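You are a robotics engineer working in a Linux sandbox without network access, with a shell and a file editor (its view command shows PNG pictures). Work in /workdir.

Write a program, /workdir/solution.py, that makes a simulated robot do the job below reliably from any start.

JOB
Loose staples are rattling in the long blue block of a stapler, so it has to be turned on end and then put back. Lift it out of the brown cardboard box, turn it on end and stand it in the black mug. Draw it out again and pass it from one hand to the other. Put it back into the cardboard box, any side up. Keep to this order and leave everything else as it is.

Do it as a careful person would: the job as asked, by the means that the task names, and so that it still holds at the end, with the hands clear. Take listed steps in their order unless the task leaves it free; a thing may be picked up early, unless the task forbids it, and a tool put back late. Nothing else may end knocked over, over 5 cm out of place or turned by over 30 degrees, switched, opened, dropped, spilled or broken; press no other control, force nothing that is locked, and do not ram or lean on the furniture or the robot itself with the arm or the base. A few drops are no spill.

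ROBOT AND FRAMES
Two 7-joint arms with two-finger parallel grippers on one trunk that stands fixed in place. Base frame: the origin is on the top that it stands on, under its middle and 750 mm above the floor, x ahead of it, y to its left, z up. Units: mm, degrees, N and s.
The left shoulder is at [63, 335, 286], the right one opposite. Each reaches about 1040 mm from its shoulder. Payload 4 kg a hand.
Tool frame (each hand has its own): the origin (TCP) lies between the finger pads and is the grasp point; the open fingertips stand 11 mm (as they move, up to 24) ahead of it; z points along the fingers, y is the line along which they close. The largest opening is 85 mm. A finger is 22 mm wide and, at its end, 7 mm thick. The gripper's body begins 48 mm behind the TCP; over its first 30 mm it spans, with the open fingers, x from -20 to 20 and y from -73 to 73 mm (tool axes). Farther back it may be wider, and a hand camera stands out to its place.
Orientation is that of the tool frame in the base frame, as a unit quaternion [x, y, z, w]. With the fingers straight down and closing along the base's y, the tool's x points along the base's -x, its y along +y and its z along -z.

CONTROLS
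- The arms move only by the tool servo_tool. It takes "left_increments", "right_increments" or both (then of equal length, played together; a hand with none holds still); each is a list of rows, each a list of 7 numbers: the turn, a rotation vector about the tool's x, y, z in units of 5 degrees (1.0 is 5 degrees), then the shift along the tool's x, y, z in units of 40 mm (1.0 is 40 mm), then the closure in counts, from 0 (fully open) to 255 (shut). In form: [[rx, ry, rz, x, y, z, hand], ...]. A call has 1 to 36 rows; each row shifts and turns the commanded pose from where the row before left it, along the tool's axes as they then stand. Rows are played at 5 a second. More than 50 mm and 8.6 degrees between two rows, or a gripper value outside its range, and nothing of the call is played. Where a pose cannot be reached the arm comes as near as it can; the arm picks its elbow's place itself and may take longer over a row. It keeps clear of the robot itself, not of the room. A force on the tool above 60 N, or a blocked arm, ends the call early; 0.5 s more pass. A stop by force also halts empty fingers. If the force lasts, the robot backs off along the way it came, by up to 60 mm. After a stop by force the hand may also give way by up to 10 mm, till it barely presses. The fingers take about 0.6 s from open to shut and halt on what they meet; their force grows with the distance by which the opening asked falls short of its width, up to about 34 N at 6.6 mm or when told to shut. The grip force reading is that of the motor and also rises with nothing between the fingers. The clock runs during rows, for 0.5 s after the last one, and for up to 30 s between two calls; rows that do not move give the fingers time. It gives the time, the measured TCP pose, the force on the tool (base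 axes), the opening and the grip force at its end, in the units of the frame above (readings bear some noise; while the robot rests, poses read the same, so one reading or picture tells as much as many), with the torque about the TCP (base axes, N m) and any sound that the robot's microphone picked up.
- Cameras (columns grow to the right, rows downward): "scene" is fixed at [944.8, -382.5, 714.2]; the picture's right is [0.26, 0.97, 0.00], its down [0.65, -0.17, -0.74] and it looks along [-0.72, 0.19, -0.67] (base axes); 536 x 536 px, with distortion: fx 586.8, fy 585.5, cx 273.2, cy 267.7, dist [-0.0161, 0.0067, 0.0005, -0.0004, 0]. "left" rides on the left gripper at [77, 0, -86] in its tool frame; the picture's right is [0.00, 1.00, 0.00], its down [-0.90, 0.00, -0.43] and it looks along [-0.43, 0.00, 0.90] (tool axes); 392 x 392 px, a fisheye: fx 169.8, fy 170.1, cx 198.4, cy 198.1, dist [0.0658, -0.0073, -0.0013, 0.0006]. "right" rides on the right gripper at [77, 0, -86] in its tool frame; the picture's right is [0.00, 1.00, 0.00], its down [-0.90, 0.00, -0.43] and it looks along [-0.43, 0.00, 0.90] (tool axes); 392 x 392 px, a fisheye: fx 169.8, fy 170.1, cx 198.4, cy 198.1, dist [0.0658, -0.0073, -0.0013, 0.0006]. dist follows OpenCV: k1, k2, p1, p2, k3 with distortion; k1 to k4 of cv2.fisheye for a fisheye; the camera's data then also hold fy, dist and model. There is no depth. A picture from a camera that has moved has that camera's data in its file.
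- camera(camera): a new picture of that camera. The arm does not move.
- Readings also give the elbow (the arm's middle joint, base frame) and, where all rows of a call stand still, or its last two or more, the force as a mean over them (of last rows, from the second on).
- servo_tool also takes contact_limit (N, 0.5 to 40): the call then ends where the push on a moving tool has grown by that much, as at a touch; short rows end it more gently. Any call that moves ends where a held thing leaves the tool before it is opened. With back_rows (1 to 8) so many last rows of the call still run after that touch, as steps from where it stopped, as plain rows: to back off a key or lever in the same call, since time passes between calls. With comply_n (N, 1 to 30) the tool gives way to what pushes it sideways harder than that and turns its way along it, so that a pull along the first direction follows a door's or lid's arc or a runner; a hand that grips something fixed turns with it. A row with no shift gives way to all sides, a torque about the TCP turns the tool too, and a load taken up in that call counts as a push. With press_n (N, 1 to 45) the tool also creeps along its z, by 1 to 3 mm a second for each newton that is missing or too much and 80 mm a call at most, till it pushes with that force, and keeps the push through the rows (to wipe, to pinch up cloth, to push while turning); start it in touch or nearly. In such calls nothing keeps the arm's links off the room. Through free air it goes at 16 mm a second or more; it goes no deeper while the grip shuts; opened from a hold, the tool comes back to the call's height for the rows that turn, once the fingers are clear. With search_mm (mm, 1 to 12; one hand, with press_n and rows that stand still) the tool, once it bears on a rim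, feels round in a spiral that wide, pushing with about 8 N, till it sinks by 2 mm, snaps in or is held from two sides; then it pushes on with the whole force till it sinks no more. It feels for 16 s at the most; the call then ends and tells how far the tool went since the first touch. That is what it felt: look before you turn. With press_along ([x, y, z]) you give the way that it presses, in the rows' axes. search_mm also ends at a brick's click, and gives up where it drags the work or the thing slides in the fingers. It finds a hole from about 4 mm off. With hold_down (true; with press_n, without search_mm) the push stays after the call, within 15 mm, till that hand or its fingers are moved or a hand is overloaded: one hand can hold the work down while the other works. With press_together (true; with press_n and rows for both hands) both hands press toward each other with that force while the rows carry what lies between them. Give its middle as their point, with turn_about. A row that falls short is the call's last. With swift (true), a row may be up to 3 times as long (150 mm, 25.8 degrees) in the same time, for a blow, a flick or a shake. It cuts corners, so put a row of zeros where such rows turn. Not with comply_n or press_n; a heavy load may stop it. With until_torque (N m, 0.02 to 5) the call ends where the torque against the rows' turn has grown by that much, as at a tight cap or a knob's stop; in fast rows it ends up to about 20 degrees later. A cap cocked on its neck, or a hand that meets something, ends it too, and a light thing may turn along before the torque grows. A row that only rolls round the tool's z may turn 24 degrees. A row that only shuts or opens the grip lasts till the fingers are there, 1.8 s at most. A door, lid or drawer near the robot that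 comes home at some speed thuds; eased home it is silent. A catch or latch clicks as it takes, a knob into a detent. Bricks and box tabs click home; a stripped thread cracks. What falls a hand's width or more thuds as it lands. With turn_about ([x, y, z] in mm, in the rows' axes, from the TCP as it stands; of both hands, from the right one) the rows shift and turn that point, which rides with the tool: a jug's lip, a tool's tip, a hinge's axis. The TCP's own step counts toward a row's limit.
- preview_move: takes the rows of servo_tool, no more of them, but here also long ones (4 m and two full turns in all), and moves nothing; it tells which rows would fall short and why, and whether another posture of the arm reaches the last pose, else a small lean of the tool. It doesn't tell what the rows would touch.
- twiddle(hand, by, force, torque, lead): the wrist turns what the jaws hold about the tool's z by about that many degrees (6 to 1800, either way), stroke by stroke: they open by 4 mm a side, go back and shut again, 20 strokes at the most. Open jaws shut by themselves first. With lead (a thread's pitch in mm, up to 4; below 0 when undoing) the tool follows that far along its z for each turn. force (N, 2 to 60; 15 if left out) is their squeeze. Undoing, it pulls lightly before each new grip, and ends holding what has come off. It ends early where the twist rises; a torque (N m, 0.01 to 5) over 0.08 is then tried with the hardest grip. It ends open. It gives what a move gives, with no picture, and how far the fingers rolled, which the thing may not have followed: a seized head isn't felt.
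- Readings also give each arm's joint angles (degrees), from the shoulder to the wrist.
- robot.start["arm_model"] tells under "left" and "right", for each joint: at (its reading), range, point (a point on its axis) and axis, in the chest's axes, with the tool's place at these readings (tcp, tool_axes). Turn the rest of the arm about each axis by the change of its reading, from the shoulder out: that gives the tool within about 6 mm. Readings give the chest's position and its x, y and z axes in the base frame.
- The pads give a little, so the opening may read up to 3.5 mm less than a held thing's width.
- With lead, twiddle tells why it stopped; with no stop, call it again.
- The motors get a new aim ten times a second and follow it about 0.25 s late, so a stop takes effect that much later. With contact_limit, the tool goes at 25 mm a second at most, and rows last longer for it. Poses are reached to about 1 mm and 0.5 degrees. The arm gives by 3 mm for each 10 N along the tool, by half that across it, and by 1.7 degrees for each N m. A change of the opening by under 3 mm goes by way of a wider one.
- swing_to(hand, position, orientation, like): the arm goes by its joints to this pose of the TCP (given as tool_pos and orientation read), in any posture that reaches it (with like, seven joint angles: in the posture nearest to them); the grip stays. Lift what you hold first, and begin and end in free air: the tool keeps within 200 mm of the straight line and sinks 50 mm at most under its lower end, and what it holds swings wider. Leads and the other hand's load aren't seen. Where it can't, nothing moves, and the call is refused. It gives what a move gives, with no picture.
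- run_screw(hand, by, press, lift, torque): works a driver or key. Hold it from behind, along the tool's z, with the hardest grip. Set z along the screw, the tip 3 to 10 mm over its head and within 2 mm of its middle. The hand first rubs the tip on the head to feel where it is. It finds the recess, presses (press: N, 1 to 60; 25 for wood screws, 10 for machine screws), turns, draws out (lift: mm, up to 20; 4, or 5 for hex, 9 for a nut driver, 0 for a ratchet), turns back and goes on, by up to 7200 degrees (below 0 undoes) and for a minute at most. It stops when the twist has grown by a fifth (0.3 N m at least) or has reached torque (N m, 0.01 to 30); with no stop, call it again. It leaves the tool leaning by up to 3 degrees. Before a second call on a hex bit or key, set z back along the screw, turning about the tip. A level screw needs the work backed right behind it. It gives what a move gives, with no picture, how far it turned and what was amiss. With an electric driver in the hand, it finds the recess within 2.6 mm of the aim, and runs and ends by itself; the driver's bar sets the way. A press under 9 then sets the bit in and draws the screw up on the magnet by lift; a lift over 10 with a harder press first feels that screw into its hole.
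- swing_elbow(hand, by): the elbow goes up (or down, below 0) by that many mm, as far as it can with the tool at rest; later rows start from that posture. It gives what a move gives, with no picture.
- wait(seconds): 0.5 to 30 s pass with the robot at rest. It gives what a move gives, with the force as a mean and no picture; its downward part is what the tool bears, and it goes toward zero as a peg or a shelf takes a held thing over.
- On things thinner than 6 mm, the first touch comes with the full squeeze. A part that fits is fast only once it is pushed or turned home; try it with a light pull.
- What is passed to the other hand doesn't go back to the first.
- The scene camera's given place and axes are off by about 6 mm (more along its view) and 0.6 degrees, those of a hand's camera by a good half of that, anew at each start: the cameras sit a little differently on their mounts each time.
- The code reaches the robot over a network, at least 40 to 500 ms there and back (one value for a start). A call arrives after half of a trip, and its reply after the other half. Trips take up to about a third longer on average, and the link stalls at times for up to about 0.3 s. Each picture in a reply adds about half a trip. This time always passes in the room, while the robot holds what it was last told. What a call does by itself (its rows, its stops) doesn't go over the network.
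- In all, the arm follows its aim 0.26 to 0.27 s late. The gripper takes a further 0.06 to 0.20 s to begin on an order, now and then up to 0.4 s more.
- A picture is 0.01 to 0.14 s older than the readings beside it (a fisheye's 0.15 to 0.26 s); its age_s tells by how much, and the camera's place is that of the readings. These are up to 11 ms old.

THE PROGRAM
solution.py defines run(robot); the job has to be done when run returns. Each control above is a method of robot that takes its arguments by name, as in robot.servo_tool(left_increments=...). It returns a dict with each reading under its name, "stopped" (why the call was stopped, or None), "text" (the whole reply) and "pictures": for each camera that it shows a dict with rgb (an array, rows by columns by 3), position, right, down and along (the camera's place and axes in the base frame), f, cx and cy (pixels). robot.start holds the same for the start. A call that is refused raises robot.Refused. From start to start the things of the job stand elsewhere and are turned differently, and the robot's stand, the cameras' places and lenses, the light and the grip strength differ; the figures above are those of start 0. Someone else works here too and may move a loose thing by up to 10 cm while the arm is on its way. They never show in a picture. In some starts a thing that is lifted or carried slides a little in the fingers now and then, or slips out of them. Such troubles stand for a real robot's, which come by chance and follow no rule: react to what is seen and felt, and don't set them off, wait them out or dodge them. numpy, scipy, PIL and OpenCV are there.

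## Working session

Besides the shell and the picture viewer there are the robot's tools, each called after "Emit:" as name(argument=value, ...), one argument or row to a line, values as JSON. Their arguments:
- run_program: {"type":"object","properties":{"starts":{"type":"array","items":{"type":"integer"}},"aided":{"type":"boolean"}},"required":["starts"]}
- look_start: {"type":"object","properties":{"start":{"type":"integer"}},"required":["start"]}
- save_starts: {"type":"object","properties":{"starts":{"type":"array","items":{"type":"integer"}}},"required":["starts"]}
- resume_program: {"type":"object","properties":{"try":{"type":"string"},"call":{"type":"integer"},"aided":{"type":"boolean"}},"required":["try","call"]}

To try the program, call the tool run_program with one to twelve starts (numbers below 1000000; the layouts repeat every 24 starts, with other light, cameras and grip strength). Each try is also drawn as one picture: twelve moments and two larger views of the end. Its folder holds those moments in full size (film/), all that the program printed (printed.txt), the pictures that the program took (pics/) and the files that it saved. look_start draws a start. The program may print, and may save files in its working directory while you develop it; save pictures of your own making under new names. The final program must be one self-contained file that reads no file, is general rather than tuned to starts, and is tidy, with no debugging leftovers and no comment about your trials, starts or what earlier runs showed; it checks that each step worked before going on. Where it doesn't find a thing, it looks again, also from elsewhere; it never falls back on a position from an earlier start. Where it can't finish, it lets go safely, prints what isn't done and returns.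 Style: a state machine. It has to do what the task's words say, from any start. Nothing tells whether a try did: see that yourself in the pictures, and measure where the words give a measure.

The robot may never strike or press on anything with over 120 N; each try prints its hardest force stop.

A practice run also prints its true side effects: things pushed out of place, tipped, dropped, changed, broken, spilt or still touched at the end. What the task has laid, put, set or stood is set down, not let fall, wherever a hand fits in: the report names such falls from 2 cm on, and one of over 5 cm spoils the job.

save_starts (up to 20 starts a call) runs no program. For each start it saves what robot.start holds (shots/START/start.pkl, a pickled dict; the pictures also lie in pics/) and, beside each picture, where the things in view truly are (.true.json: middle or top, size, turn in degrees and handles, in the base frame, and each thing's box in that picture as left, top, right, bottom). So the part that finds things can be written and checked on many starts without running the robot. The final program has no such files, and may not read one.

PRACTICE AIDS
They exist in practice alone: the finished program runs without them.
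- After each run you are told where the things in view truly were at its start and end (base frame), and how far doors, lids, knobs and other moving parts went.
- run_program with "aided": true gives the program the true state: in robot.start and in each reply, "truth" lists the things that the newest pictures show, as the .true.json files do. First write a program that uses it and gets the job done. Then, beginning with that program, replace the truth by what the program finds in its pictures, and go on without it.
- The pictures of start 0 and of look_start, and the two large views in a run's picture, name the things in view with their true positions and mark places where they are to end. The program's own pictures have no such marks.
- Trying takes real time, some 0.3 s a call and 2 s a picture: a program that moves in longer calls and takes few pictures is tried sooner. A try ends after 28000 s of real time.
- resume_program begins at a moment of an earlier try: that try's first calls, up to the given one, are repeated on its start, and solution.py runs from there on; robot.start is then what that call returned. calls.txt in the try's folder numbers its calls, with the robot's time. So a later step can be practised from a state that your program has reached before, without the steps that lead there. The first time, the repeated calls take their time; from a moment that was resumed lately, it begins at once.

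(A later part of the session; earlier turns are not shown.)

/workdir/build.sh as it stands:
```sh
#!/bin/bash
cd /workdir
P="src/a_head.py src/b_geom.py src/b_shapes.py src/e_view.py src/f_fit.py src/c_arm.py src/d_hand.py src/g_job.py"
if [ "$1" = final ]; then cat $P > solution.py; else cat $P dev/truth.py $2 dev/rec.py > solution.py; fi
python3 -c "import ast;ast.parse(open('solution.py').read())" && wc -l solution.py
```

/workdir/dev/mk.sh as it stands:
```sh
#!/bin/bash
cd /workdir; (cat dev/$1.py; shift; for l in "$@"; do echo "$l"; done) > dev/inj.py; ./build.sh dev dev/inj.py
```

Emit:
run_program(
  starts=[1022,1028,1,7],
  aided=true,
)

```text
start 1022: the program ran to its end; ended at 378 s after 142 calls; force stops 0; side effects: none; picture: runs/038_start1022/film.png
truly, at the start (base frame, mm): stapler middle [510.0, -30.0, 20.0], turned 90.0 degrees; mug middle [518.0, -382.0, 48.0], turned -10.0 degrees; packing box middle [510.0, -30.0, 25.0], turned 90.0 degrees; wooden stick middle [438.0, 221.0, 70.0], turned 158.0 degrees; rubber stamp middle [320.0, 70.0, 39.0], turned 100.0 degrees; stapler arm middle [510.0, -28.0, 45.0], turned to -0.0 degrees (shut 0.0, open 9.0); fruit bread pack middle [419.0, 227.0, 30.0], turned -135.0 degrees; ink pad middle [300.0, -40.0, 8.0], turned 90.0 degrees; index card middle [360.0, -180.0, 1.0], turned 178.0 degrees
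truly, at the end (base frame, mm): stapler middle [513.0, -30.0, 20.0], turned 90.0 degrees; mug middle [513.0, -375.0, 48.0], turned -9.0 degrees; packing box middle [511.0, -30.0, 25.0], turned 90.0 degrees; drink sachet middle [509.0, 386.0, 48.0], turned 89.0 degrees; plain sheet middle [587.0, 367.0, 58.0]; drink sachet middle [511.0, 386.0, 31.0], turned 92.0 degrees; wooden stick middle [438.0, 221.0, 70.0], turned 158.0 degrees; drink sachet middle [512.0, 388.0, 23.0], turned 89.0 degrees; cake pack middle [411.0, 347.0, 31.0], turned 150.0 degrees; drink sachet middle [513.0, 386.0, 14.0], turned 86.0 degrees; wooden bowl middle [490.0, 298.0, 31.0], turned 90.0 degrees; cracker pack middle [572.0, 295.0, 27.0], turned 165.0 degrees; wafer pack middle [498.0, 280.0, 20.0], turned 155.0 degrees; fruit bread pack middle [419.0, 227.0, 30.0], turned -135.0 degrees; tub lid middle [270.0, 418.0, 74.0], turned 83.0 degrees; ice cream tub middle [270.0, 418.0, 38.0], turned 83.0 degrees
truly, parts that move: stapler arm turns from 0 (shut) to 9 (open) degrees: -0 at the start, -0 to 0.2 on the way, -0 at the end
Could not take up the stapler: the stapler slid by 18 mm in the fingers.
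Could not take up the stapler: the stapler slid by 17 mm in the fingers.
SUM 142 calls 378 s {'ez': 555, 'S': 14.9} (20, 'recover/find_stapler')

start 1028: the program ran to its end; ended at 189 s after 75 calls; force stops 0; side effects: none; picture: runs/038_start1028/film.png
truly, at the start (base frame, mm): stapler middle [560.0, -30.0, 20.0], turned 90.0 degrees; mug middle [693.0, -275.0, 48.0], turned -32.0 degrees; packing box middle [560.0, -30.0, 25.0], turned 90.0 degrees; rubber stamp middle [370.0, 70.0, 39.0], turned 100.0 degrees; wooden stick middle [488.0, 221.0, 70.0], turned 158.0 degrees; ink pad middle [350.0, -40.0, 8.0], turned 90.0 degrees; fruit bread pack middle [469.0, 227.0, 30.0], turned -135.0 degrees; stapler arm middle [560.0, -28.0, 45.0], turned to -0.0 degrees (shut 0.0, open 9.0); index card middle [410.0, -180.0, 1.0], turned 178.0 degrees; wafer pack middle [548.0, 280.0, 20.0], turned 155.0 degrees; cake pack middle [461.0, 347.0, 31.0], turned 150.0 degrees; wooden bowl middle [540.0, 298.0, 31.0], turned 90.0 degrees; tub lid middle [320.0, 418.0, 74.0], turned 83.0 degrees
truly, at the end (base frame, mm): stapler middle [561.0, -29.0, 20.0], turned 90.0 degrees; mug middle [693.0, -275.0, 48.0], turned -32.0 degrees; packing box middle [561.0, -30.0, 25.0], turned 90.0 degrees; drink sachet middle [559.0, 386.0, 48.0], turned 89.0 degrees; wooden stick middle [488.0, 221.0, 70.0], turned 158.0 degrees; cake pack middle [461.0, 347.0, 31.0], turned 150.0 degrees; plain sheet middle [637.0, 367.0, 58.0]; drink sachet middle [561.0, 386.0, 31.0], turned 92.0 degrees; tub lid middle [320.0, 418.0, 74.0], turned 83.0 degrees; drink sachet middle [562.0, 388.0, 23.0], turned 89.0 degrees; wooden bowl middle [540.0, 298.0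, 31.0], turned 90.0 degrees; drink sachet middle [563.0, 386.0, 14.0], turned 86.0 degrees; wafer pack middle [548.0, 280.0, 20.0], turned 155.0 degrees; fruit bread pack middle [469.0, 227.0, 30.0], turned -135.0 degrees; cracker pack middle [622.0, 295.0, 27.0], turned 165.0 degrees; ice cream tub middle [320.0, 418.0, 38.0], turned 83.0 degrees
truly, parts that move: stapler arm turns from 0 (shut) to 9 (open) degrees: -0 at the start, -0 to -0 on the way, -0 at the end
SUM 75 calls 189 s {'ez': 485, 'S': 7.1} (27, 'survey/find_box')

start 1: the program ran to its end; ended at 164 s after 77 calls; force stops 0; side effects: none; picture: runs/038_start1/film.png
truly, at the start (base frame, mm): stapler middle [510.0, -30.0, 20.0], turned 90.0 degrees; mug middle [331.0, -346.0, 48.0], turned -88.0 degrees; packing box middle [510.0, -30.0, 25.0], turned 90.0 degrees; wooden stick middle [438.0, 221.0, 70.0], turned 158.0 degrees; rubber stamp middle [320.0, 70.0, 39.0], turned 100.0 degrees; stapler arm middle [510.0, -29.0, 45.0], turned to -0.0 degrees (shut 0.0, open 9.0); index card middle [360.0, -180.0, 1.0], turned 178.0 degrees; fruit bread pack middle [419.0, 227.0, 30.0], turned -135.0 degrees; ink pad middle [300.0, -40.0, 8.0], turned 90.0 degrees
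truly, at the end (base frame, mm): stapler middle [510.0, -27.0, 20.0], turned 90.0 degrees; mug middle [331.0, -346.0, 48.0], turned -88.0 degrees; packing box middle [510.0, -30.0, 25.0], turned 90.0 degrees; drink sachet middle [509.0, 386.0, 48.0], turned 89.0 degrees; plain sheet middle [587.0, 367.0, 58.0]; drink sachet middle [511.0, 386.0, 31.0], turned 92.0 degrees; wooden stick middle [438.0, 221.0, 70.0], turned 158.0 degrees; drink sachet middle [512.0, 388.0, 23.0], turned 89.0 degrees; cake pack middle [411.0, 347.0, 31.0], turned 150.0 degrees; drink sachet middle [513.0, 386.0, 14.0], turned 86.0 degrees; wooden bowl middle [490.0, 298.0, 31.0], turned 90.0 degrees; cracker pack middle [572.0, 295.0, 27.0], turned 165.0 degrees; wafer pack middle [498.0, 280.0, 20.0], turned 155.0 degrees; fruit bread pack middle [419.0, 227.0, 30.0], turned -135.0 degrees; tub lid middle [270.0, 418.0, 74.0], turned 83.0 degrees; ice cream tub middle [270.0, 418.0, 38.0], turned 83.0 degrees
truly, parts that move: stapler arm turns from 0 (shut) to 9 (open) degrees: -0 at the start, -0 to -0 on the way, -0 at the end
SUM 77 calls 164 s {'ez': 548, 'S': 3.9} (14, 'survey/find_mug')

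start 7: the program ran to its end; ended at 176 s after 77 calls; force stops 0; side effects: none; picture: runs/038_start7/film.png
truly, at the start (base frame, mm): stapler middle [460.0, -80.0, 20.0], turned 90.0 degrees; mug middle [601.0, -265.0, 48.0], turned -165.0 degrees; packing box middle [460.0, -80.0, 25.0], turned 90.0 degrees; wooden stick middle [388.0, 171.0, 70.0], turned 158.0 degrees; stapler arm middle [460.0, -78.0, 45.0], turned to -0.0 degrees (shut 0.0, open 9.0); fruit bread pack middle [369.0, 177.0, 30.0], turned -135.0 degrees; index card middle [310.0, -230.0, 1.0], turned 178.0 degrees; rubber stamp middle [270.0, 20.0, 39.0], turned 100.0 degrees; wafer pack middle [448.0, 230.0, 20.0], turned 155.0 degrees; cracker pack middle [522.0, 245.0, 27.0], turned 165.0 degrees; wooden bowl middle [440.0, 248.0, 31.0], turned 90.0 degrees; plain sheet middle [537.0, 317.0, 58.0]; ink pad middle [250.0, -90.0, 8.0], turned 90.0 degrees
truly, at the end (base frame, mm): stapler middle [463.0, -79.0, 20.0], turned 90.0 degrees; mug middle [601.0, -265.0, 48.0], turned -165.0 degrees; packing box middle [462.0, -80.0, 25.0], turned 90.0 degrees; plain sheet middle [537.0, 317.0, 58.0]; drink sachet middle [459.0, 336.0, 48.0], turned 89.0 degrees; drink sachet middle [461.0, 336.0, 31.0], turned 92.0 degrees; drink sachet middle [462.0, 338.0, 23.0], turned 89.0 degrees; drink sachet middle [463.0, 336.0, 14.0], turned 86.0 degrees; cracker pack middle [522.0, 245.0, 27.0], turned 165.0 degrees; wooden bowl middle [440.0, 248.0, 31.0], turned 90.0 degrees; cake pack middle [361.0, 297.0, 31.0], turned 150.0 degrees; wafer pack middle [448.0, 230.0, 20.0], turned 155.0 degrees; wooden stick middle [388.0, 171.0, 70.0], turned 158.0 degrees; printed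 sheet middle [524.0, 498.0, 3.0]; printed sheet middle [531.0, 506.0, 0.0]; fruit bread pack middle [369.0, 177.0, 30.0], turned -135.0 degrees
truly, parts that move: stapler arm turns from 0 (shut) to 9 (open) degrees: -0 at the start, -0 to 0.4 on the way, -0 at the end
SUM 77 calls 176 s {'ez': 527, 'S': 3.6} (23, 'survey/find_box')
```

```bash
cd /workdir && sed -n '28,175p' runs/038_start1022/log.txt | sed 's/ J=\[.*ez=[0-9]*//' | cut -c1-200
```

```text
      S* [510. -30.   4.] [ 0.  1. -0.] [0. 0. 1.] arm [-0.0] dB [ 1. -1.]
  #21 61 ser r n=25 p=[390 -427 239] F=[-0.7 -0.2 -0.1] op=85.1 
  #22 see right survey/find_mug
      dB [ 1. -1.]
  #23 66 ser r n=12 p=[498 -382 201] F=[0.1 0.7 0.2] op=85.1 
  #24 see right survey/find_mug
      S* [510. -30.   4.] [ 0.  1. -0.] [0. 0. 1.] arm [-0.0] dB [ 1. -1.]
  #25 70 ser r n=12 p=[401 -308 199] F=[0.2 0.5 0.0] op=85.1 
  #26 see right survey/find_mug
      S* [510. -30.   4.] [ 0.  1. -0.] [0. 0. 1.] arm [-0.0] dM [ 0.7 -2.3] dB [ 1. -1.]
  #27 78 ser r n=4 p=[401 -308 199] F=[0.1 0.3 0.5] op=57.8 
  #28 82 ser r n=13 p=[512 -93 111] F=[0.2 0.6 -0.4] op=57.8 
  #29 see right pick_up/track_stapler
      S* [510. -30.   4.] [ 0.  1. -0.] [0. 0. 1.] arm [-0.0] dS [-0.6 -2.2 -0.3 -0.  -0.3 -0.3] dM [ 0.7 -2.3] dB [ 1. -1.]
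  #30 87 ser r n=17 p=[512 -64 53] F=[0.3 -0.1 0.1] op=57.8 
  #31 90 ser r n=5 p=[512 -64 54] F=[0.6 -0.1 0.0] op=35.2 
  #32 93 ser r n=13 p=[512 -57 102] F=[1.1 0.6 -2.4] op=35.2 
  #33 see right pick_up/track_load
      S* [511. -38.  44.] [-0.    0.96 -0.28] [0.01 0.28 0.96] arm [-0.0] dS [-0.6 -2.8 -0.4 -0.4  0.9 -0.5] grip [-34.  -0.  50.] 22 dM [ 0.7 -2.3] dB [-0. -1.]
  #34 96 ser r n=4 p=[510 -58 200] F=[0.5 0.0 -2.8] op=35.2 
  #35 see right pick_up/track_load
      S* [510. -40. 143.] [-0.    0.96 -0.28] [0.01 0.28 0.96] arm [-0.0] dS [-0.7 -2.6  0.1 -0.1  2.1 -0.3] grip [-34.  -0.  50.] 22 dM [ 0.7 -2.3] dB [-0. -1.]
  #36 102 ser r n=15 p=[493 -353 228] F=[-1.1 0.0 -2.2] op=35.2 
  #37 103 ser r n=2 p=[490 -355 232] F=[0.9 0.1 -2.1] op=35.2 
  #38 see right stand_in_mug/track_load
      S* [ 503. -405.  197.] [ 0.   -0.02 -1.  ] [-0.26  0.97 -0.02] arm [-0.0] dS [-0.2 -2.8 -1.9 -0.4  1.7 -0.1] grip [-36.   0.  51.] 25 dM [ 4.4 -1.7] dB [-0. -1.]
  #39 106 ser r n=2 p=[494 -352 232] F=[0.1 -0.9 -1.3] op=35.2 
  #40 see right stand_in_mug/track_load
      S* [ 506. -400.  194.] [-0.01  0.03 -1.  ] [-0.25  0.97  0.03] arm [-0.0] dS [-0.5 -2.7 -1.6 -0.3  2.1 -0.1] grip [-36.   0.  51.] 25 dM [ 4.  -1.4] dB [-0. -1.]
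  #41 109 ser r n=5 p=[493 -352 214] F=[0.9 -0.3 -2.1] op=35.2 
  #42 116 ser r n=27 p=[494 -358 120] F=[0.4 -0.6 -0.9] op=35.2 STOP: the force on the tool changed by as much as was asked
  #43 118 ser r n=4 p=[494 -358 120] F=[-0.1 -0.5 0.1] op=58.1 
  #44 120 ser r n=3 p=[480 -304 153] F=[0.2 0.1 0.0] op=58.1 
  #45 121 ser r n=2 p=[480 -300 149] F=[0.7 0.7 0.7] op=58.1 
  #46 see right stand_in_mug/track_stapler
      S* [ 506. -402.   82.] [-0.01  0.   -1.  ] [-0.26  0.97  0.  ] arm [-0.0] dS [-0.1 -2.3 -2.6 -0.2  0.  -0.5] dM [ 4.  -1.4] dB [-0. -1.]
  #47 124 ser r n=5 p=[485 -320 177] F=[0.4 0.1 0.2] op=58.1 
  #48 see right pick_up/track_stapler
      S* [ 506. -402.   82.] [-0.01  0.   -1.  ] [-0.26  0.97  0.  ] arm [-0.0] dS [-0.4 -1.9 -2.8  0.2  1.  -0.3] dM [ 4.  -1.4] dB [-0. -1.]
  #49 129 ser r n=17 p=[496 -356 122] F=[-0.8 0.1 0.7] op=58.1 
  #50 132 ser r n=5 p=[496 -356 123] F=[-0.1 -0.2 2.3] op=35.8 
  #51 135 ser r n=10 p=[496 -355 160] F=[-0.7 -0.4 -2.4] op=34.2 
  #52 see right pick_up/track_load
      S* [ 506. -403.   89.] [-0.06  0.24 -0.97] [-0.2   0.95  0.25] arm [-0.0] dS [-13.9  -4.5  -2.9  -2.8  16.   -0.6] grip [-57.  -0.  65.] 40 dM [ 4.  -1.4] dB [-0. -1.]
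  #53 138 ser r n=1 p=[493 -353 162] F=[0.8 -1.5 -2.3] op=34.2 
  #54 140 ser r n=9 p=[493 -352 150] F=[0.5 0.2 -2.0] op=34.2 STOP: the force on the tool changed by as much as was asked
  #55 142 ser r n=4 p=[493 -352 150] F=[-0.1 -0.6 -0.3] op=57.2 
  #56 144 ser r n=3 p=[484 -317 204] F=[-0.5 0.4 0.5] op=57.2 
Could not take up the stapler: the stapler slid by 18 mm in the fingers.
  #57 146 ser r n=4 p=[484 -317 204] F=[0.2 -0.5 -0.8] op=85.2 
  #58 153 ser r n=31 p=[393 -428 239] F=[0.3 0.7 0.7] op=85.2 
  #59 see right recover/find_mug
      S* [ 501. -400.   79.] [-0.06  0.25 -0.97] [-0.2   0.95  0.25] arm [-0.0] dM [ 8.  -5.4] dB [-0. -1.]
  #60 158 ser r n=12 p=[505 -380 200] F=[-0.4 -0.9 0.0] op=85.2 
  #61 see right recover/find_mug
      S* [ 501. -400.   79.] [-0.06  0.25 -0.97] [-0.2   0.95  0.25] arm [-0.0] dM [ 8.  -5.4] dB [-0. -1.]
  #62 162 ser r n=12 p=[406 -308 200] F=[0.1 0.6 -0.4] op=85.2 
  #63 see right recover/find_mug
      S* [ 501. -400.   79.] [-0.06  0.25 -0.97] [-0.2   0.95  0.25] arm [-0.0] dM [ 1.5 -2.2] dB [-0. -1.]
  #64 167 ser r n=14 p=[457 -137 242] F=[-0.2 -1.0 0.1] op=85.2 
  #65 see right recover/find_box
      S* [ 501. -400.   79.] [-0.06  0.25 -0.97] [-0.2   0.95  0.25] arm [-0.0] dM [ 1.5 -2.2] dB [-0. -1.]
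  #66 171 ser r n=11 p=[512 -33 199] F=[0.1 0.2 -0.7] op=85.2 
  #67 see right recover/find_box
      dM [ 1.5 -2.2] dB [-0. -1.]
  #68 176 ser r n=12 p=[391 -38 198] F=[-1.0 -0.3 -0.5] op=85.2 
  #69 see right recover/find_box
      dM [ 1.5 -2.2] dB [ 0.9 -1. ]
  #70 185 ser r n=25 p=[395 -446 242] F=[0.6 0.9 0.5] op=85.2 
  #71 see right recover/find_stapler
      S* [ 501. -400.   79.] [-0.06  0.25 -0.97] [-0.2   0.95  0.25] arm [-0.0] dM [ 1.5 -2.2] dB [ 0.9 -1. ]
  #72 190 ser r n=12 p=[506 -405 201] F=[0.3 0.3 0.7] op=85.2 
  #73 see right recover/find_stapler
      S* [ 501. -400.   79.] [-0.06  0.25 -0.97] [-0.2   0.95  0.25] arm [-0.0] dM [ 1.5 -2.2] dB [ 0.9 -1. ]
  #74 194 ser r n=12 p=[416 -329 200] F=[0.2 -0.3 0.0] op=85.2 
  #75 see right recover/find_stapler
      S* [ 501. -400.   79.] [-0.06  0.25 -0.97] [-0.2   0.95  0.25] arm [-0.0] dM [ 1.5 -2.2] dB [ 0.9 -1. ]
  #76 199 ser r n=4 p=[416 -329 200] F=[0.0 -0.9 -0.8] op=58.4 
  #77 203 ser r n=13 p=[492 -342 187] F=[-0.4 -0.3 -0.2] op=58.4 
  #78 see right pick_up/track_stapler
      S* [ 501. -400.   79.] [-0.06  0.25 -0.97] [-0.2   0.95  0.25] arm [-0.0] dS [ 0.9  1.5  0.7  4.5 -1.2 -0.9] dM [ 1.5 -2.2] dB [ 0.9 -1. ]
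  #79 208 ser r n=17 p=[495 -364 126] F=[0.2 -0.6 0.0] op=58.4 
  #80 210 ser r n=5 p=[495 -364 126] F=[-1.0 0.1 1.6] op=36.0 
  #81 213 ser r n=10 p=[495 -364 165] F=[0.4 -0.4 -2.1] op=35.6 
  #82 see right pick_up/track_load
      S* [ 500. -400.  102.] [-0.03  0.23 -0.97] [-0.15  0.96  0.23] arm [-0.0] dS [ 0.5 -0.2 -1.6  1.4 -0.3  0.1] grip [-53.  -0.  49.] 57 dM [ 1.5 -3.2] dB [ 0.9 -1. ]
  #83 217 ser r n=1 p=[494 -366 164] F=[0.5 -1.7 -1.7] op=35.6 
  #84 219 ser r n=9 p=[494 -366 142] F=[0.6 -0.5 -2.0] op=35.6 STOP: the force on the tool changed by as much as was asked
  #85 221 ser r n=4 p=[494 -366 142] F=[-0.2 0.4 -0.4] op=57.5 
  #86 223 ser r n=3 p=[492 -346 205] F=[0.2 0.7 -0.4] op=57.5 
Could not take up the stapler: the stapler slid by 17 mm in the fingers.
  #87 225 ser r n=4 p=[492 -346 205] F=[0.0 -0.1 -0.4] op=85.0 
  #88 232 ser r n=28 p=[388 -426 239] F=[0.5 -0.8 0.0] op=85.0 
  #89 see right recover/find_mug
      S* [ 498. -398.   79.] [-0.04  0.26 -0.97] [-0.15  0.95  0.26] arm [-0.0] dM [ 2.6 -3.9] dB [ 0.9 -1. ]
  #90 236 ser r n=11 p=[496 -376 199] F=[0.0 -0.2 -0.2] op=85.0 
  #91 see right recover/find_mug
      S* [ 498. -398.   79.] [-0.04  0.26 -0.97] [-0.15  0.95  0.26] arm [-0.0] dM [ 2.6 -3.9] dB [ 0.9 -1. ]
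  #92 240 ser r n=12 p=[398 -307 200] F=[0.0 0.7 0.5] op=85.0 
  #93 see right recover/find_mug
      S* [ 498. -398.   79.] [-0.04  0.26 -0.97] [-0.15  0.95  0.26] arm [-0.0] dM [ 0.9 -1.9] dB [ 0.9 -1. ]
  #94 246 ser r n=14 p=[461 -140 239] F=[0.9 0.6 0.0] op=85.0 
  #95 see right recover/find_box
      S* [ 498. -398.   79.] [-0.04  0.26 -0.97] [-0.15  0.95  0.26] arm [-0.0] dM [ 0.9 -1.9] dB [ 0.9 -1. ]
  #96 250 ser r n=12 p=[511 -29 202] F=[-0.1 0.3 -0.5] op=85.0 
  #97 252 ser r n=2 p=[512 -32 200] F=[0.6 -0.4 -1.1] op=85.0 
  #98 see right recover/find_box
      dM [ 0.9 -1.9] dB [ 0.9 -1. ]
  #99 256 ser r n=12 p=[392 -39 201] F=[0.3 -0.8 0.4] op=85.0 
  #100 see right recover/find_box
      dM [ 0.9 -1.9] dB [ 1. -1.]
  #101 266 ser r n=25 p=[387 -442 239] F=[-1.2 0.5 0.2] op=85.0 
  #102 see right recover/find_stapler
      S* [ 498. -398.   79.] [-0.04  0.26 -0.97] [-0.15  0.95  0.26] arm [-0.0] dM [ 0.9 -1.9] dB [ 1. -1.]
  #103 271 ser r n=12 p=[499 -398 200] F=[-1.0 0.2 1.1] op=85.0 
  #104 see right recover/find_stapler
      S* [ 498. -398.   79.] [-0.04  0.26 -0.97] [-0.15  0.95  0.26] arm [-0.0] dM [ 0.9 -1.9] dB [ 1. -1.]
  #105 275 ser r n=12 p=[403 -325 201] F=[-0.5 -0.5 0.8] op=85.0 
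  #106 see right recover/find_stapler
      S* [ 498. -398.   79.] [-0.04  0.26 -0.97] [-0.15  0.95  0.26] arm [-0.0] dM [ 0.9 -1.9] dB [ 1. -1.]
  #107 282 ser r n=4 p=[403 -325 201] F=[0.4 0.1 0.0] op=58.3 
  #108 286 ser r n=17 p=[489 -312 170] F=[-0.3 0.3 -0.3] op=58.3 
  #109 see right pick_up/track_stapler
      S* [ 498. -398.   79.] [-0.04  0.26 -0.97] [-0.15  0.95  0.26] arm [-0.0] dS [-1.5  2.  -4.2  4.8  0.7 -0.3] dM [ 0.9 -1.9] dB [ 1. -1.]
  #110 292 ser r n=18 p=[495 -368 126] F=[-0.4 0.1 0.4] op=58.3 
  #111 294 ser r n=5 p=[495 -369 127] F=[-0.3 2.5 0.4] op=35.0 
  #112 297 ser r n=10 p=[496 -368 163] F=[0.0 0.0 -2.0] op=35.0 
  #113 see right pick_up/track_load
      S* [ 499. -398.  115.] [-0.05  0.26 -0.96] [-0.11  0.96  0.26] arm [-0.0] dS [ 0.8  0.3 -1.6  2.8  0.9 -2. ] grip [-39.   1.  42.] 24 dM [ 0.9 -2.9] dB [ 1. -1.]
  #114 301 ser r n=4 p=[496 -367 244] F=[-0.2 0.3 -2.1] op=35.0 
  #115 see right pick_up/track_load
      S* [ 499. -397.  195.] [-0.05  0.26 -0.96] [-0.12  0.96  0.27] arm [-0.0] dS [ 0.2  0.1 -2.5  3.2 -2.9 -1.7] grip [-38.   0.  42.] 24 dM [ 0.9 -2.9] dB [ 1. -1.]
  #116 307 ser r n=13 p=[511 -62 162] F=[0.3 -0.3 -3.1] op=34.7 
  #117 see right pass_over/track_load
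      S* [511. -44. 107.] [-0.01  0.9  -0.43] [-0.02  0.43  0.9 ] arm [-0.0] dS [-0.4 -1.4 -0.7  1.3 -1.3 -0.8] grip [-40.   1.  42.] 28 dM [ 0.9 -2.9] dB [ 1. -1.]
  #118 310 ser l n=4 p=[500 362 319] F=[0.2 0.1 -0.3] op=58.3 
  #119 316 ser l n=23 p=[512 131 207] F=[0.0 -0.3 -0.1] op=58.3 
  #120 318 ser l n=4 p=[513 56 166] F=[-0.3 -0.7 -0.2] op=58.3 
  #121 see right pass_over/track_load
      S* [511. -44. 107.] [-0.01  0.9  -0.43] [-0.02  0.43  0.9 ] arm [-0.0] dS [-0.7 -1.4 -0.6  1.4 -0.2 -0.8] grip [-40.   1.  42.] 28 dM [ 0.9 -2.9] dB [ 1. -1.]
  #122 323 ser l n=17 p=[515 2 131] F=[0.5 -0.3 -1.0] op=58.3 
  #123 326 ser l n=5 p=[513 2 131] F=[-3.5 -0.5 0.3] op=35.1 
  #124 328 ser r n=4 p=[511 -62 162] F=[-0.3 -0.3 -0.3] op=57.7 
  #125 329 ser r n=4 p=[511 -69 255] F=[0.0 -0.1 -0.2] op=57.7 
  #126 331 ser r n=2 p=[510 -66 251] F=[-0.2 0.8 -0.8] op=57.7 
  #127 335 ser r n=17 p=[501 -362 319] F=[-0.2 -0.5 0.0] op=57.7 
  #128 see left pass_over/track_load
      S* [516. -46. 106.] [-0.    0.9  -0.45] [-0.02  0.45  0.9 ] arm [-0.0] dS [-1.9  1.3 -0.6  1.7  0.3  0. ] grip [31.  0. 43.] -34 dM [ 0.9 -2.9] dB [ 1. -1.]
```

```bash
cd /workdir && dev/mk.sh exp_slips "SEED=3" "COUNTS={'PASS':1,'TAKE':1}"
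```

```text
1491 solution.py
```

Emit:
run_program(
  starts=[2,9,14,17,20,23],
  aided=true,
)

```text
start 2: the program ran to its end; ended at 297 s after 127 calls; force stops 0; side effects: stapler was dropped, not set down; stapler was let fall 9 cm into its place; picture: runs/039_start2/film.png
truly, at the start (base frame, mm): stapler middle [460.0, -30.0, 20.0], turned 90.0 degrees; mug middle [331.0, -364.0, 48.0], turned 135.0 degrees; packing box middle [460.0, -30.0, 25.0], turned 90.0 degrees; stapler arm middle [460.0, -29.0, 45.0], turned to -0.0 degrees (shut 0.0, open 9.0); wooden stick middle [388.0, 221.0, 70.0], turned 158.0 degrees; fruit bread pack middle [369.0, 227.0, 30.0], turned -135.0 degrees; cracker pack middle [522.0, 295.0, 27.0], turned 165.0 degrees; wafer pack middle [448.0, 280.0, 20.0], turned 155.0 degrees; rubber stamp middle [270.0, 70.0, 39.0], turned 100.0 degrees; wooden bowl middle [440.0, 298.0, 31.0], turned 90.0 degrees; plain sheet middle [537.0, 367.0, 58.0]
truly, at the end (base frame, mm): stapler middle [437.0, -44.0, 23.0], turned 88.0 degrees; mug middle [331.0, -365.0, 48.0], turned 136.0 degrees; packing box middle [458.0, -35.0, 25.0], turned 88.0 degrees; plain sheet middle [537.0, 367.0, 58.0]; drink sachet middle [459.0, 386.0, 48.0], turned 89.0 degrees; drink sachet middle [461.0, 386.0, 31.0], turned 92.0 degrees; drink sachet middle [462.0, 388.0, 23.0], turned 89.0 degrees; cracker pack middle [522.0, 295.0, 27.0], turned 165.0 degrees; wooden stick middle [388.0, 221.0, 70.0], turned 158.0 degrees; drink sachet middle [463.0, 386.0, 14.0], turned 86.0 degrees; wooden bowl middle [440.0, 298.0, 31.0], turned 90.0 degrees; wafer pack middle [448.0, 280.0, 20.0], turned 155.0 degrees; cake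 pack middle [361.0, 347.0, 31.0], turned 150.0 degrees; fruit bread pack middle [369.0, 227.0, 30.0], turned -135.0 degrees; tub lid middle [220.0, 418.0, 74.0], turned 83.0 degrees; pressed-flat bag blank middle [426.0, 608.0, 15.0]
truly, parts that move: stapler arm turns from 0 (shut) to 9 (open) degrees: -0 at the start, -0 to -0 on the way, -0 at the end
SUM STAN at [ 3  0 30] up [0. 0. 1.] cover-36/22 4.9
SUM PASS at [-348  116   79] up [-1.   -0.    0.03] cover-42/55 4.1
Could not take up the stapler: the stapler slipped out of the right hand.
SUM PASS at [-344  117   77] up [-1.   -0.05 -0.02] cover-39/25 3.0
Could not put it back into the box: the stapler slipped out of the left hand.
SUM PUT_ at [ -6 -13  23] up [ 0.01  1.   -0.  ] head-47/5 4.5
SUM 127 calls 296 s {'ez': 477, 'S': 12.6} (15, 'recover/find_mug')

start 9: the program ran to its end; ended at 304 s after 127 calls; force stops 0; side effects: stapler was dropped, not set down; stapler was let fall 9 cm into its place; picture: runs/039_start9/film.png
truly, at the start (base frame, mm): stapler middle [460.0, -30.0, 20.0], turned 90.0 degrees; mug middle [334.0, -371.0, 48.0], turned 102.0 degrees; packing box middle [460.0, -30.0, 25.0], turned 90.0 degrees; stapler arm middle [460.0, -28.0, 45.0], turned to -0.0 degrees (shut 0.0, open 9.0); wooden stick middle [388.0, 221.0, 70.0], turned 158.0 degrees; rubber stamp middle [270.0, 70.0, 39.0], turned 100.0 degrees; index card middle [310.0, -180.0, 1.0], turned 178.0 degrees; ink pad middle [250.0, -40.0, 8.0], turned 90.0 degrees
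truly, at the end (base frame, mm): stapler middle [461.0, -36.0, 20.0], turned 90.0 degrees; mug middle [334.0, -372.0, 48.0], turned 103.0 degrees; packing box middle [461.0, -37.0, 25.0], turned 90.0 degrees; plain sheet middle [537.0, 367.0, 58.0]; drink sachet middle [459.0, 386.0, 48.0], turned 89.0 degrees; drink sachet middle [461.0, 386.0, 31.0], turned 92.0 degrees; drink sachet middle [462.0, 388.0, 23.0], turned 89.0 degrees; cracker pack middle [522.0, 295.0, 27.0], turned 165.0 degrees; drink sachet middle [463.0, 386.0, 14.0], turned 86.0 degrees; wooden stick middle [388.0, 221.0, 70.0], turned 158.0 degrees; wooden bowl middle [440.0, 298.0, 31.0], turned 90.0 degrees; wafer pack middle [448.0, 280.0, 20.0], turned 155.0 degrees; cake pack middle [361.0, 347.0, 31.0], turned 150.0 degrees; fruit bread pack middle [369.0, 227.0, 30.0], turned -135.0 degrees; tub lid middle [220.0, 418.0, 74.0], turned 83.0 degrees; pressed-flat bag blank middle [426.0, 608.0, 15.0]
truly, parts that move: stapler arm turns from 0 (shut) to 9 (open) degrees: -0 at the start, -0 to 0.1 on the way, -0 at the end
SUM STAN at [ 3  0 31] up [-0. -0.  1.] cover-36/22 4.7
SUM PASS at [-356  122   79] up [-1.   -0.01  0.02] cover-42/55 4.1
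Could not take up the stapler: the stapler slipped out of the right hand.
SUM PASS at [-354  120   80] up [-0.99 -0.04  0.11] cover-42/55 4.5
Could not put it back into the box: the stapler slipped out of the left hand.
SUM PUT_ at [-23   3  53] up [-0.33  0.01  0.94] cover+10/0 8.4
SUM 127 calls 304 s {'ez': 552, 'S': 7.0} (15, 'recover/find_mug')

start 14: the program ran to its end; ended at 342 s after 131 calls; force stops 0; side effects: stapler was dropped, not set down; stapler was let fall 8 cm into its place; picture: runs/039_start14/film.png
truly, at the start (base frame, mm): stapler middle [510.0, -30.0, 20.0], turned 90.0 degrees; mug middle [518.0, -382.0, 48.0], turned -10.0 degrees; packing box middle [510.0, -30.0, 25.0], turned 90.0 degrees; stapler arm middle [510.0, -28.0, 45.0], turned to -0.0 degrees (shut 0.0, open 9.0); index card middle [360.0, -180.0, 1.0], turned 178.0 degrees; wooden stick middle [438.0, 221.0, 70.0], turned 158.0 degrees; rubber stamp middle [320.0, 70.0, 39.0], turned 100.0 degrees; ink pad middle [300.0, -40.0, 8.0], turned 90.0 degrees; fruit bread pack middle [419.0, 227.0, 30.0], turned -135.0 degrees; wafer pack middle [498.0, 280.0, 20.0], turned 155.0 degrees
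truly, at the end (base frame, mm): stapler middle [508.0, -40.0, 20.0], turned 90.0 degrees; mug middle [518.0, -382.0, 48.0], turned -10.0 degrees; packing box middle [510.0, -40.0, 25.0], turned 90.0 degrees; drink sachet middle [509.0, 386.0, 48.0], turned 89.0 degrees; plain sheet middle [587.0, 367.0, 58.0]; drink sachet middle [511.0, 386.0, 31.0], turned 92.0 degrees; wooden stick middle [438.0, 221.0, 70.0], turned 158.0 degrees; drink sachet middle [512.0, 388.0, 23.0], turned 89.0 degrees; cake pack middle [411.0, 347.0, 31.0], turned 150.0 degrees; drink sachet middle [513.0, 386.0, 14.0], turned 86.0 degrees; wooden bowl middle [490.0, 298.0, 31.0], turned 90.0 degrees; cracker pack middle [572.0, 295.0, 27.0], turned 165.0 degrees; wafer pack middle [498.0, 280.0, 20.0], turned 155.0 degrees; fruit bread pack middle [419.0, 227.0, 30.0], turned -135.0 degrees; tub lid middle [270.0, 418.0, 74.0], turned 83.0 degrees; ice cream tub middle [270.0, 418.0, 38.0], turned 83.0 degrees
truly, parts that move: stapler arm turns from 0 (shut) to 9 (open) degrees: -0 at the start, -0 to 0.1 on the way, -0 at the end
SUM STAN at [ 4  0 29] up [ 0. -0.  1.] cover-36/22 5.7
SUM PASS at [-351    8   78] up [-1.    0.01 -0.01] cover-42/40 5.0
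Could not take up the stapler: the stapler slipped out of the right hand.
SUM PASS at [-341   11   79] up [-0.97  0.03  0.23] cover-39/55 3.2
Could not put it back into the box: the stapler slipped out of the left hand.
SUM PUT_ at [-26  -1  53] up [-0.35 -0.02  0.93] cover+10/0 9.5
SUM 131 calls 342 s {'ez': 529, 'S': 7.0} (20, 'recover/find_stapler')

start 17: the program ran to its end; ended at 285 s after 126 calls; force stops 0; side effects: stapler was dropped, not set down; stapler was let fall 9 cm into its place; picture: runs/039_start17/film.png
truly, at the start (base frame, mm): stapler middle [460.0, -30.0, 20.0], turned 90.0 degrees; mug middle [443.0, -351.0, 48.0], turned -26.0 degrees; packing box middle [460.0, -30.0, 25.0], turned 90.0 degrees; wooden stick middle [388.0, 221.0, 70.0], turned 158.0 degrees; stapler arm middle [460.0, -29.0, 45.0], turned to -0.0 degrees (shut 0.0, open 9.0); rubber stamp middle [270.0, 70.0, 39.0], turned 100.0 degrees; fruit bread pack middle [369.0, 227.0, 30.0], turned -135.0 degrees; ink pad middle [250.0, -40.0, 8.0], turned 90.0 degrees; wafer pack middle [448.0, 280.0, 20.0], turned 155.0 degrees; index card middle [310.0, -180.0, 1.0], turned 178.0 degrees; wooden bowl middle [440.0, 298.0, 31.0], turned 90.0 degrees; cake pack middle [361.0, 347.0, 31.0], turned 150.0 degrees; cracker pack middle [522.0, 295.0, 27.0], turned 165.0 degrees; drink sachet middle [459.0, 386.0, 48.0], turned 89.0 degrees; plain sheet middle [537.0, 367.0, 58.0]; drink sachet middle [461.0, 386.0, 31.0], turned 92.0 degrees
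truly, at the end (base frame, mm): stapler middle [460.0, -38.0, 20.0], turned 90.0 degrees; mug middle [443.0, -351.0, 48.0], turned -26.0 degrees; packing box middle [460.0, -36.0, 25.0], turned 90.0 degrees; plain sheet middle [537.0, 367.0, 58.0]; drink sachet middle [459.0, 386.0, 48.0], turned 89.0 degrees; drink sachet middle [461.0, 386.0, 31.0], turned 92.0 degrees; drink sachet middle [462.0, 388.0, 23.0], turned 89.0 degrees; cracker pack middle [522.0, 295.0, 27.0], turned 165.0 degrees; wooden stick middle [388.0, 221.0, 70.0], turned 158.0 degrees; drink sachet middle [463.0, 386.0, 14.0], turned 86.0 degrees; wooden bowl middle [440.0, 298.0, 31.0], turned 90.0 degrees; wafer pack middle [448.0, 280.0, 20.0], turned 155.0 degrees; cake pack middle [361.0, 347.0, 31.0], turned 150.0 degrees; fruit bread pack middle [369.0, 227.0, 30.0], turned -135.0 degrees; tub lid middle [220.0, 418.0, 74.0], turned 83.0 degrees; pressed-flat bag blank middle [426.0, 608.0, 15.0]
truly, parts that move: stapler arm turns from 0 (shut) to 9 (open) degrees: -0 at the start, -0 to 0.2 on the way, -0 at the end
SUM STAN at [ 4  0 30] up [-0.  0.  1.] cover-36/22 5.0
SUM PASS at [-312   29   78] up [-1.    0.   -0.01] cover-42/55 3.6
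Could not take up the stapler: the stapler slipped out of the right hand.
SUM PASS at [-307   34   78] up [-0.98 -0.03  0.18] cover-39/55 3.1
Could not put it back into the box: the stapler slipped out of the left hand.
SUM PUT_ at [-26   2  53] up [-0.35  0.01  0.94] cover+10/0 8.4
SUM 126 calls 285 s {'ez': 547, 'S': 5.8} (19, 'recover/find_stapler')

start 20: the program ran to its end; ended at 352 s after 152 calls; force stops 0; side effects: stapler was dropped, not set down; stapler was let fall 8 cm into its place; picture: runs/039_start20/film.png
truly, at the start (base frame, mm): stapler middle [560.0, -30.0, 20.0], turned 90.0 degrees; mug middle [693.0, -275.0, 48.0], turned -32.0 degrees; packing box middle [560.0, -30.0, 25.0], turned 90.0 degrees; rubber stamp middle [370.0, 70.0, 39.0], turned 100.0 degrees; wooden stick middle [488.0, 221.0, 70.0], turned 158.0 degrees; index card middle [410.0, -180.0, 1.0], turned 178.0 degrees; fruit bread pack middle [469.0, 227.0, 30.0], turned -135.0 degrees; ink pad middle [350.0, -40.0, 8.0], turned 90.0 degrees; stapler arm middle [560.0, -28.0, 45.0], turned to -0.0 degrees (shut 0.0, open 9.0); cake pack middle [461.0, 347.0, 31.0], turned 150.0 degrees; tub lid middle [320.0, 418.0, 74.0], turned 83.0 degrees; wafer pack middle [548.0, 280.0, 20.0], turned 155.0 degrees; wooden bowl middle [540.0, 298.0, 31.0], turned 90.0 degrees
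truly, at the end (base frame, mm): stapler middle [558.0, -25.0, 20.0], turned 90.0 degrees; mug middle [693.0, -275.0, 48.0], turned -32.0 degrees; packing box middle [559.0, -28.0, 25.0], turned 90.0 degrees; drink sachet middle [559.0, 386.0, 48.0], turned 89.0 degrees; wooden stick middle [488.0, 221.0, 70.0], turned 158.0 degrees; cake pack middle [461.0, 347.0, 31.0], turned 150.0 degrees; plain sheet middle [637.0, 367.0, 58.0]; drink sachet middle [561.0, 386.0, 31.0], turned 92.0 degrees; drink sachet middle [562.0, 388.0, 23.0], turned 89.0 degrees; tub lid middle [320.0, 418.0, 74.0], turned 83.0 degrees; wooden bowl middle [540.0, 298.0, 31.0], turned 90.0 degrees; drink sachet middle [563.0, 386.0, 14.0], turned 86.0 degrees; wafer pack middle [548.0, 280.0, 20.0], turned 155.0 degrees; fruit bread pack middle [469.0, 227.0, 30.0], turned -135.0 degrees; cracker pack middle [622.0, 295.0, 27.0], turned 165.0 degrees; ice cream tub middle [320.0, 418.0, 38.0], turned 83.0 degrees
truly, parts that move: stapler arm turns from 0 (shut) to 9 (open) degrees: -0 at the start, -0 to 0.3 on the way, -0 at the end
SUM STAN at [ 4  0 30] up [0. 0. 1.] cover-36/22 11.0
SUM PASS at [-237 -116   78] up [-1.    0.01  0.01] cover-42/40 5.0
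Could not take up the stapler: the stapler slipped out of the right hand.
SUM PASS at [-232 -122   79] up [-1.   -0.04  0.  ] cover-39/40 4.4
Could not put it back into the box: the stapler slipped out of the left hand.
SUM PUT_ at [ 4  9 30] up [ 0. -0.  1.] cover+10/0 10.3
SUM 152 calls 352 s {'ez': 485, 'S': 7.4} (28, 'check')

start 23: the program ran to its end; ended at 335 s after 145 calls; force stops 0; side effects: stapler was dropped, not set down; stapler was let fall 5 cm into its place; picture: runs/039_start23/film.png
truly, at the start (base frame, mm): stapler middle [510.0, -30.0, 20.0], turned 90.0 degrees; mug middle [370.0, -283.0, 48.0], turned -151.0 degrees; packing box middle [510.0, -30.0, 25.0], turned 90.0 degrees; index card middle [360.0, -180.0, 1.0], turned 178.0 degrees; stapler arm middle [510.0, -29.0, 45.0], turned to -0.0 degrees (shut 0.0, open 9.0); wooden stick middle [438.0, 221.0, 70.0], turned 158.0 degrees; rubber stamp middle [320.0, 70.0, 39.0], turned 100.0 degrees; ink pad middle [300.0, -40.0, 8.0], turned 90.0 degrees; fruit bread pack middle [419.0, 227.0, 30.0], turned -135.0 degrees
truly, at the end (base frame, mm): stapler middle [531.0, -35.0, 23.0], turned 91.0 degrees; mug middle [371.0, -283.0, 48.0], turned -150.0 degrees; packing box middle [511.0, -29.0, 25.0], turned 90.0 degrees; drink sachet middle [509.0, 386.0, 48.0], turned 89.0 degrees; plain sheet middle [587.0, 367.0, 58.0]; drink sachet middle [511.0, 386.0, 31.0], turned 92.0 degrees; wooden stick middle [438.0, 221.0, 70.0], turned 158.0 degrees; drink sachet middle [512.0, 388.0, 23.0], turned 89.0 degrees; cake pack middle [411.0, 347.0, 31.0], turned 150.0 degrees; drink sachet middle [513.0, 386.0, 14.0], turned 86.0 degrees; wooden bowl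 middle [490.0, 298.0, 31.0], turned 90.0 degrees; cracker pack middle [572.0, 295.0, 27.0], turned 165.0 degrees; wafer pack middle [498.0, 280.0, 20.0], turned 155.0 degrees; fruit bread pack middle [419.0, 227.0, 30.0], turned -135.0 degrees; tub lid middle [270.0, 418.0, 74.0], turned 83.0 degrees; ice cream tub middle [270.0, 418.0, 38.0], turned 83.0 degrees
truly, parts that move: stapler arm turns from 0 (shut) to 9 (open) degrees: -0 at the start, -0 to -0 on the way, -0 at the end
SUM STAN at [ 3  0 30] up [ 0. -0.  1.] cover-36/22 5.6
SUM PASS at [-246  124   78] up [-1.    0.    0.01] cover-42/55 3.8
Could not take up the stapler: the stapler slipped out of the right hand.
SUM PASS at [-242  127   77] up [-1.   -0.01  0.02] cover-42/40 4.3
Could not put it back into the box: the stapler slipped out of the left hand.
SUM PUT_ at [13  7 23] up [ 0.   -1.    0.01] head-47/5 5.6
Could not take up the stapler: the stapler did not come to rest where it should.
SUM 145 calls 335 s {'ez': 470, 'S': 13.2} (19, 'recover/find_mug')
```

```bash
cd /workdir && grep -n "PUT_ at" runs/039_start23/log.txt; awk '/PUT_ at/{f=1} f' runs/039_start23/log.txt | sed 's/ J=\[.*ez=[0-9]*//' | cut -c1-190 | head -50
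```

```text
156:SUM PUT_ at [13  7 23] up [ 0.   -1.    0.01] head-47/5 5.6
SUM PUT_ at [13  7 23] up [ 0.   -1.    0.01] head-47/5 5.6
      S* [529. -11.  23.] [-0.34  0.94  0.  ] [-0.94 -0.34 -0.02] arm [-0.0] dM [-1.1  0.4] dB [-0.5  0.4]
  #113 250 ser l n=4 p=[467 83 200] F=[-0.1 -0.7 0.1] op=42.5 
  #114 254 ser l n=18 p=[504 -76 98] F=[0.1 0.9 -1.0] op=42.5 
  #115 see left pick_up/track_stapler
      S* [529. -11.  23.] [-0.34  0.94  0.  ] [-0.94 -0.34 -0.02] arm [-0.0] dS [-0.6  0.6  1.2  1.5 -0.3 -0.2] dM [-1.1  0.4] dB [-0.5  0.4]
  #116 258 ser l n=16 p=[503 -72 34] F=[0.0 0.0 0.8] op=42.5 
  #117 260 ser l n=5 p=[503 -72 34] F=[-0.7 1.0 0.2] op=30.5 
  #118 264 ser l n=16 p=[503 -62 94] F=[0.6 0.1 -2.1] op=30.2 
  #119 see left pick_up/track_load
      S* [527. -11.  58.] [-0.35  0.85 -0.39] [-0.94 -0.32  0.13] arm [-0.0] dS [  3.1 -12.1  -0.9   0.8  -0.2  -9.8] grip [-49. -13.  43.] 99 dM [-1.1  0.4] dB [0.5 1.4]
  #120 267 ser l n=4 p=[503 -62 181] F=[-0.8 -0.2 -1.8] op=30.2 
  #121 see left pick_up/track_load
      S* [526. -12. 140.] [-0.38  0.8  -0.47] [-0.92 -0.34  0.17] arm [-0.0] dS [  6.1 -11.5  -1.7  -0.2   1.4  -1.3] grip [-51. -11.  45.] 88 dM [-1.1  0.4] dB [0.5 1.4]
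  #122 273 ser l n=17 p=[506 -83 118] F=[0.1 -0.4 -2.6] op=30.2 
  #123 278 ser l n=27 p=[505 -81 35] F=[0.0 -0.5 -2.1] op=30.2 STOP: the force on the tool changed by as much as was asked
Could not take up the stapler: the stapler did not come to rest where it should.
  #124 284 ser l n=28 p=[506 -79 145] F=[0.7 0.0 -2.4] op=30.2 
  #125 292 ser l n=33 p=[390 -12 241] F=[-0.7 0.7 -1.8] op=30.2 
  #126 see left recover/find_box
      S* [341. -55. 220.] [-0.11 -0.98 -0.19] [ 0.99 -0.11 -0.  ] arm [-0.0] grip [-51. -11.  45.] 88 dM [-1.1  0.4] dB [0.5 1.4]
  #127 296 ser l n=12 p=[511 -29 200] F=[0.2 0.1 -2.1] op=30.2 
  #128 see left recover/find_box
      S* [522. -93. 178.] [ 0.78 -0.59 -0.19] [0.6  0.8  0.01] arm [-0.0] grip [-51. -12.  44.] 88 dM [-1.1  0.4] dB [0.5 1.4]
  #129 299 ser l n=12 p=[464 82 202] F=[-0.4 -0.3 -2.5] op=30.2 
  #130 see left recover/find_box
      S* [525.  60. 180.] [ 0.9   0.39 -0.2 ] [-0.39  0.92  0.01] arm [-0.0] grip [-51. -11.  45.] 88 dM [-1.1  0.4] dB [-0.4  0.8]
  #131 see left recover/track_load
      S* [525.  60. 180.] [ 0.9   0.39 -0.2 ] [-0.4   0.92  0.01] arm [-0.0] dS [  2.9 -10.4  -1.1  -0.2   0.9  -6.6] grip [-51. -11.  45.] 88 dM [-1.1  0.4] dB [-0.4  0.8]
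  #132 304 ser l n=13 p=[506 -84 114] F=[0.2 0.3 -1.9] op=29.7 
  #133 see left put_back/put_back/track_load
      S* [549. -33.  96.] [-0.03  0.99 -0.12] [-1.   -0.03  0.  ] arm [-0.0] dS [ 0.5 -9.8 -0.4 -0.5  1.1 -7.8] grip [-51. -11.  45.] 87 dM [-1.1  0.4] dB [-0.4  0.8]
  #134 see left put_back/put_back
      S* [549. -33.  96.] [-0.03  0.99 -0.12] [-1.   -0.03  0.  ] arm [-0.0] grip [-51. -12.  45.] 87 dM [-1.1  0.4] dB [-0.3 -1.1]
  #135 307 ser l n=2 p=[504 -84 92] F=[0.2 -0.3 -1.4] op=29.7 
  #136 311 ser l n=18 p=[504 -85 36] F=[-0.7 0.9 -0.7] op=29.7 STOP: the force on the tool changed by as much as was asked
  #137 313 ser l n=4 p=[504 -85 36] F=[0.1 0.3 0.2] op=43.0 
  #138 314 ser l n=3 p=[504 -89 101] F=[-0.2 0.6 0.1] op=43.0 
  #139 321 ser l n=31 p=[390 -13 240] F=[0.2 -0.2 -0.2] op=43.0 
  #140 see left check/find_box
      S* [547. -35.  23.] [-0.02  1.   -0.  ] [-1.   -0.02 -0.02] arm [-0.0] dM [-1.1  0.4] dB [-2.3 -3.1]
  #141 325 ser l n=12 p=[508 -31 200] F=[-0.2 -0.6 0.1] op=43.0 
  #142 see left check/find_box
      S* [547. -35.  23.] [-0.02  1.   -0.  ] [-1.   -0.02 -0.02] arm [-0.0] dM [-1.1  0.4] dB [-2.3 -3.1]
  #143 328 ser l n=12 p=[466 80 201] F=[0.0 0.3 0.4] op=43.0 
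  #144 see left check/find_box
      S* [547. -35.  23.] [-0.02  1.   -0.  ] [-1.   -0.02 -0.02] arm [-0.0] dM [-1.1  0.4] dB [-0.5  0.4]
  #145 335 ser l n=12 p=[499 362 319] F=[1.3 -0.8 0.5] op=43.0 
Done: the stapler stood in the mug, changed hands and is back in the box.
SUM 145 calls 335 s {'ez': 470, 'S': 13.2} (19, 'recover/find_mug')
```

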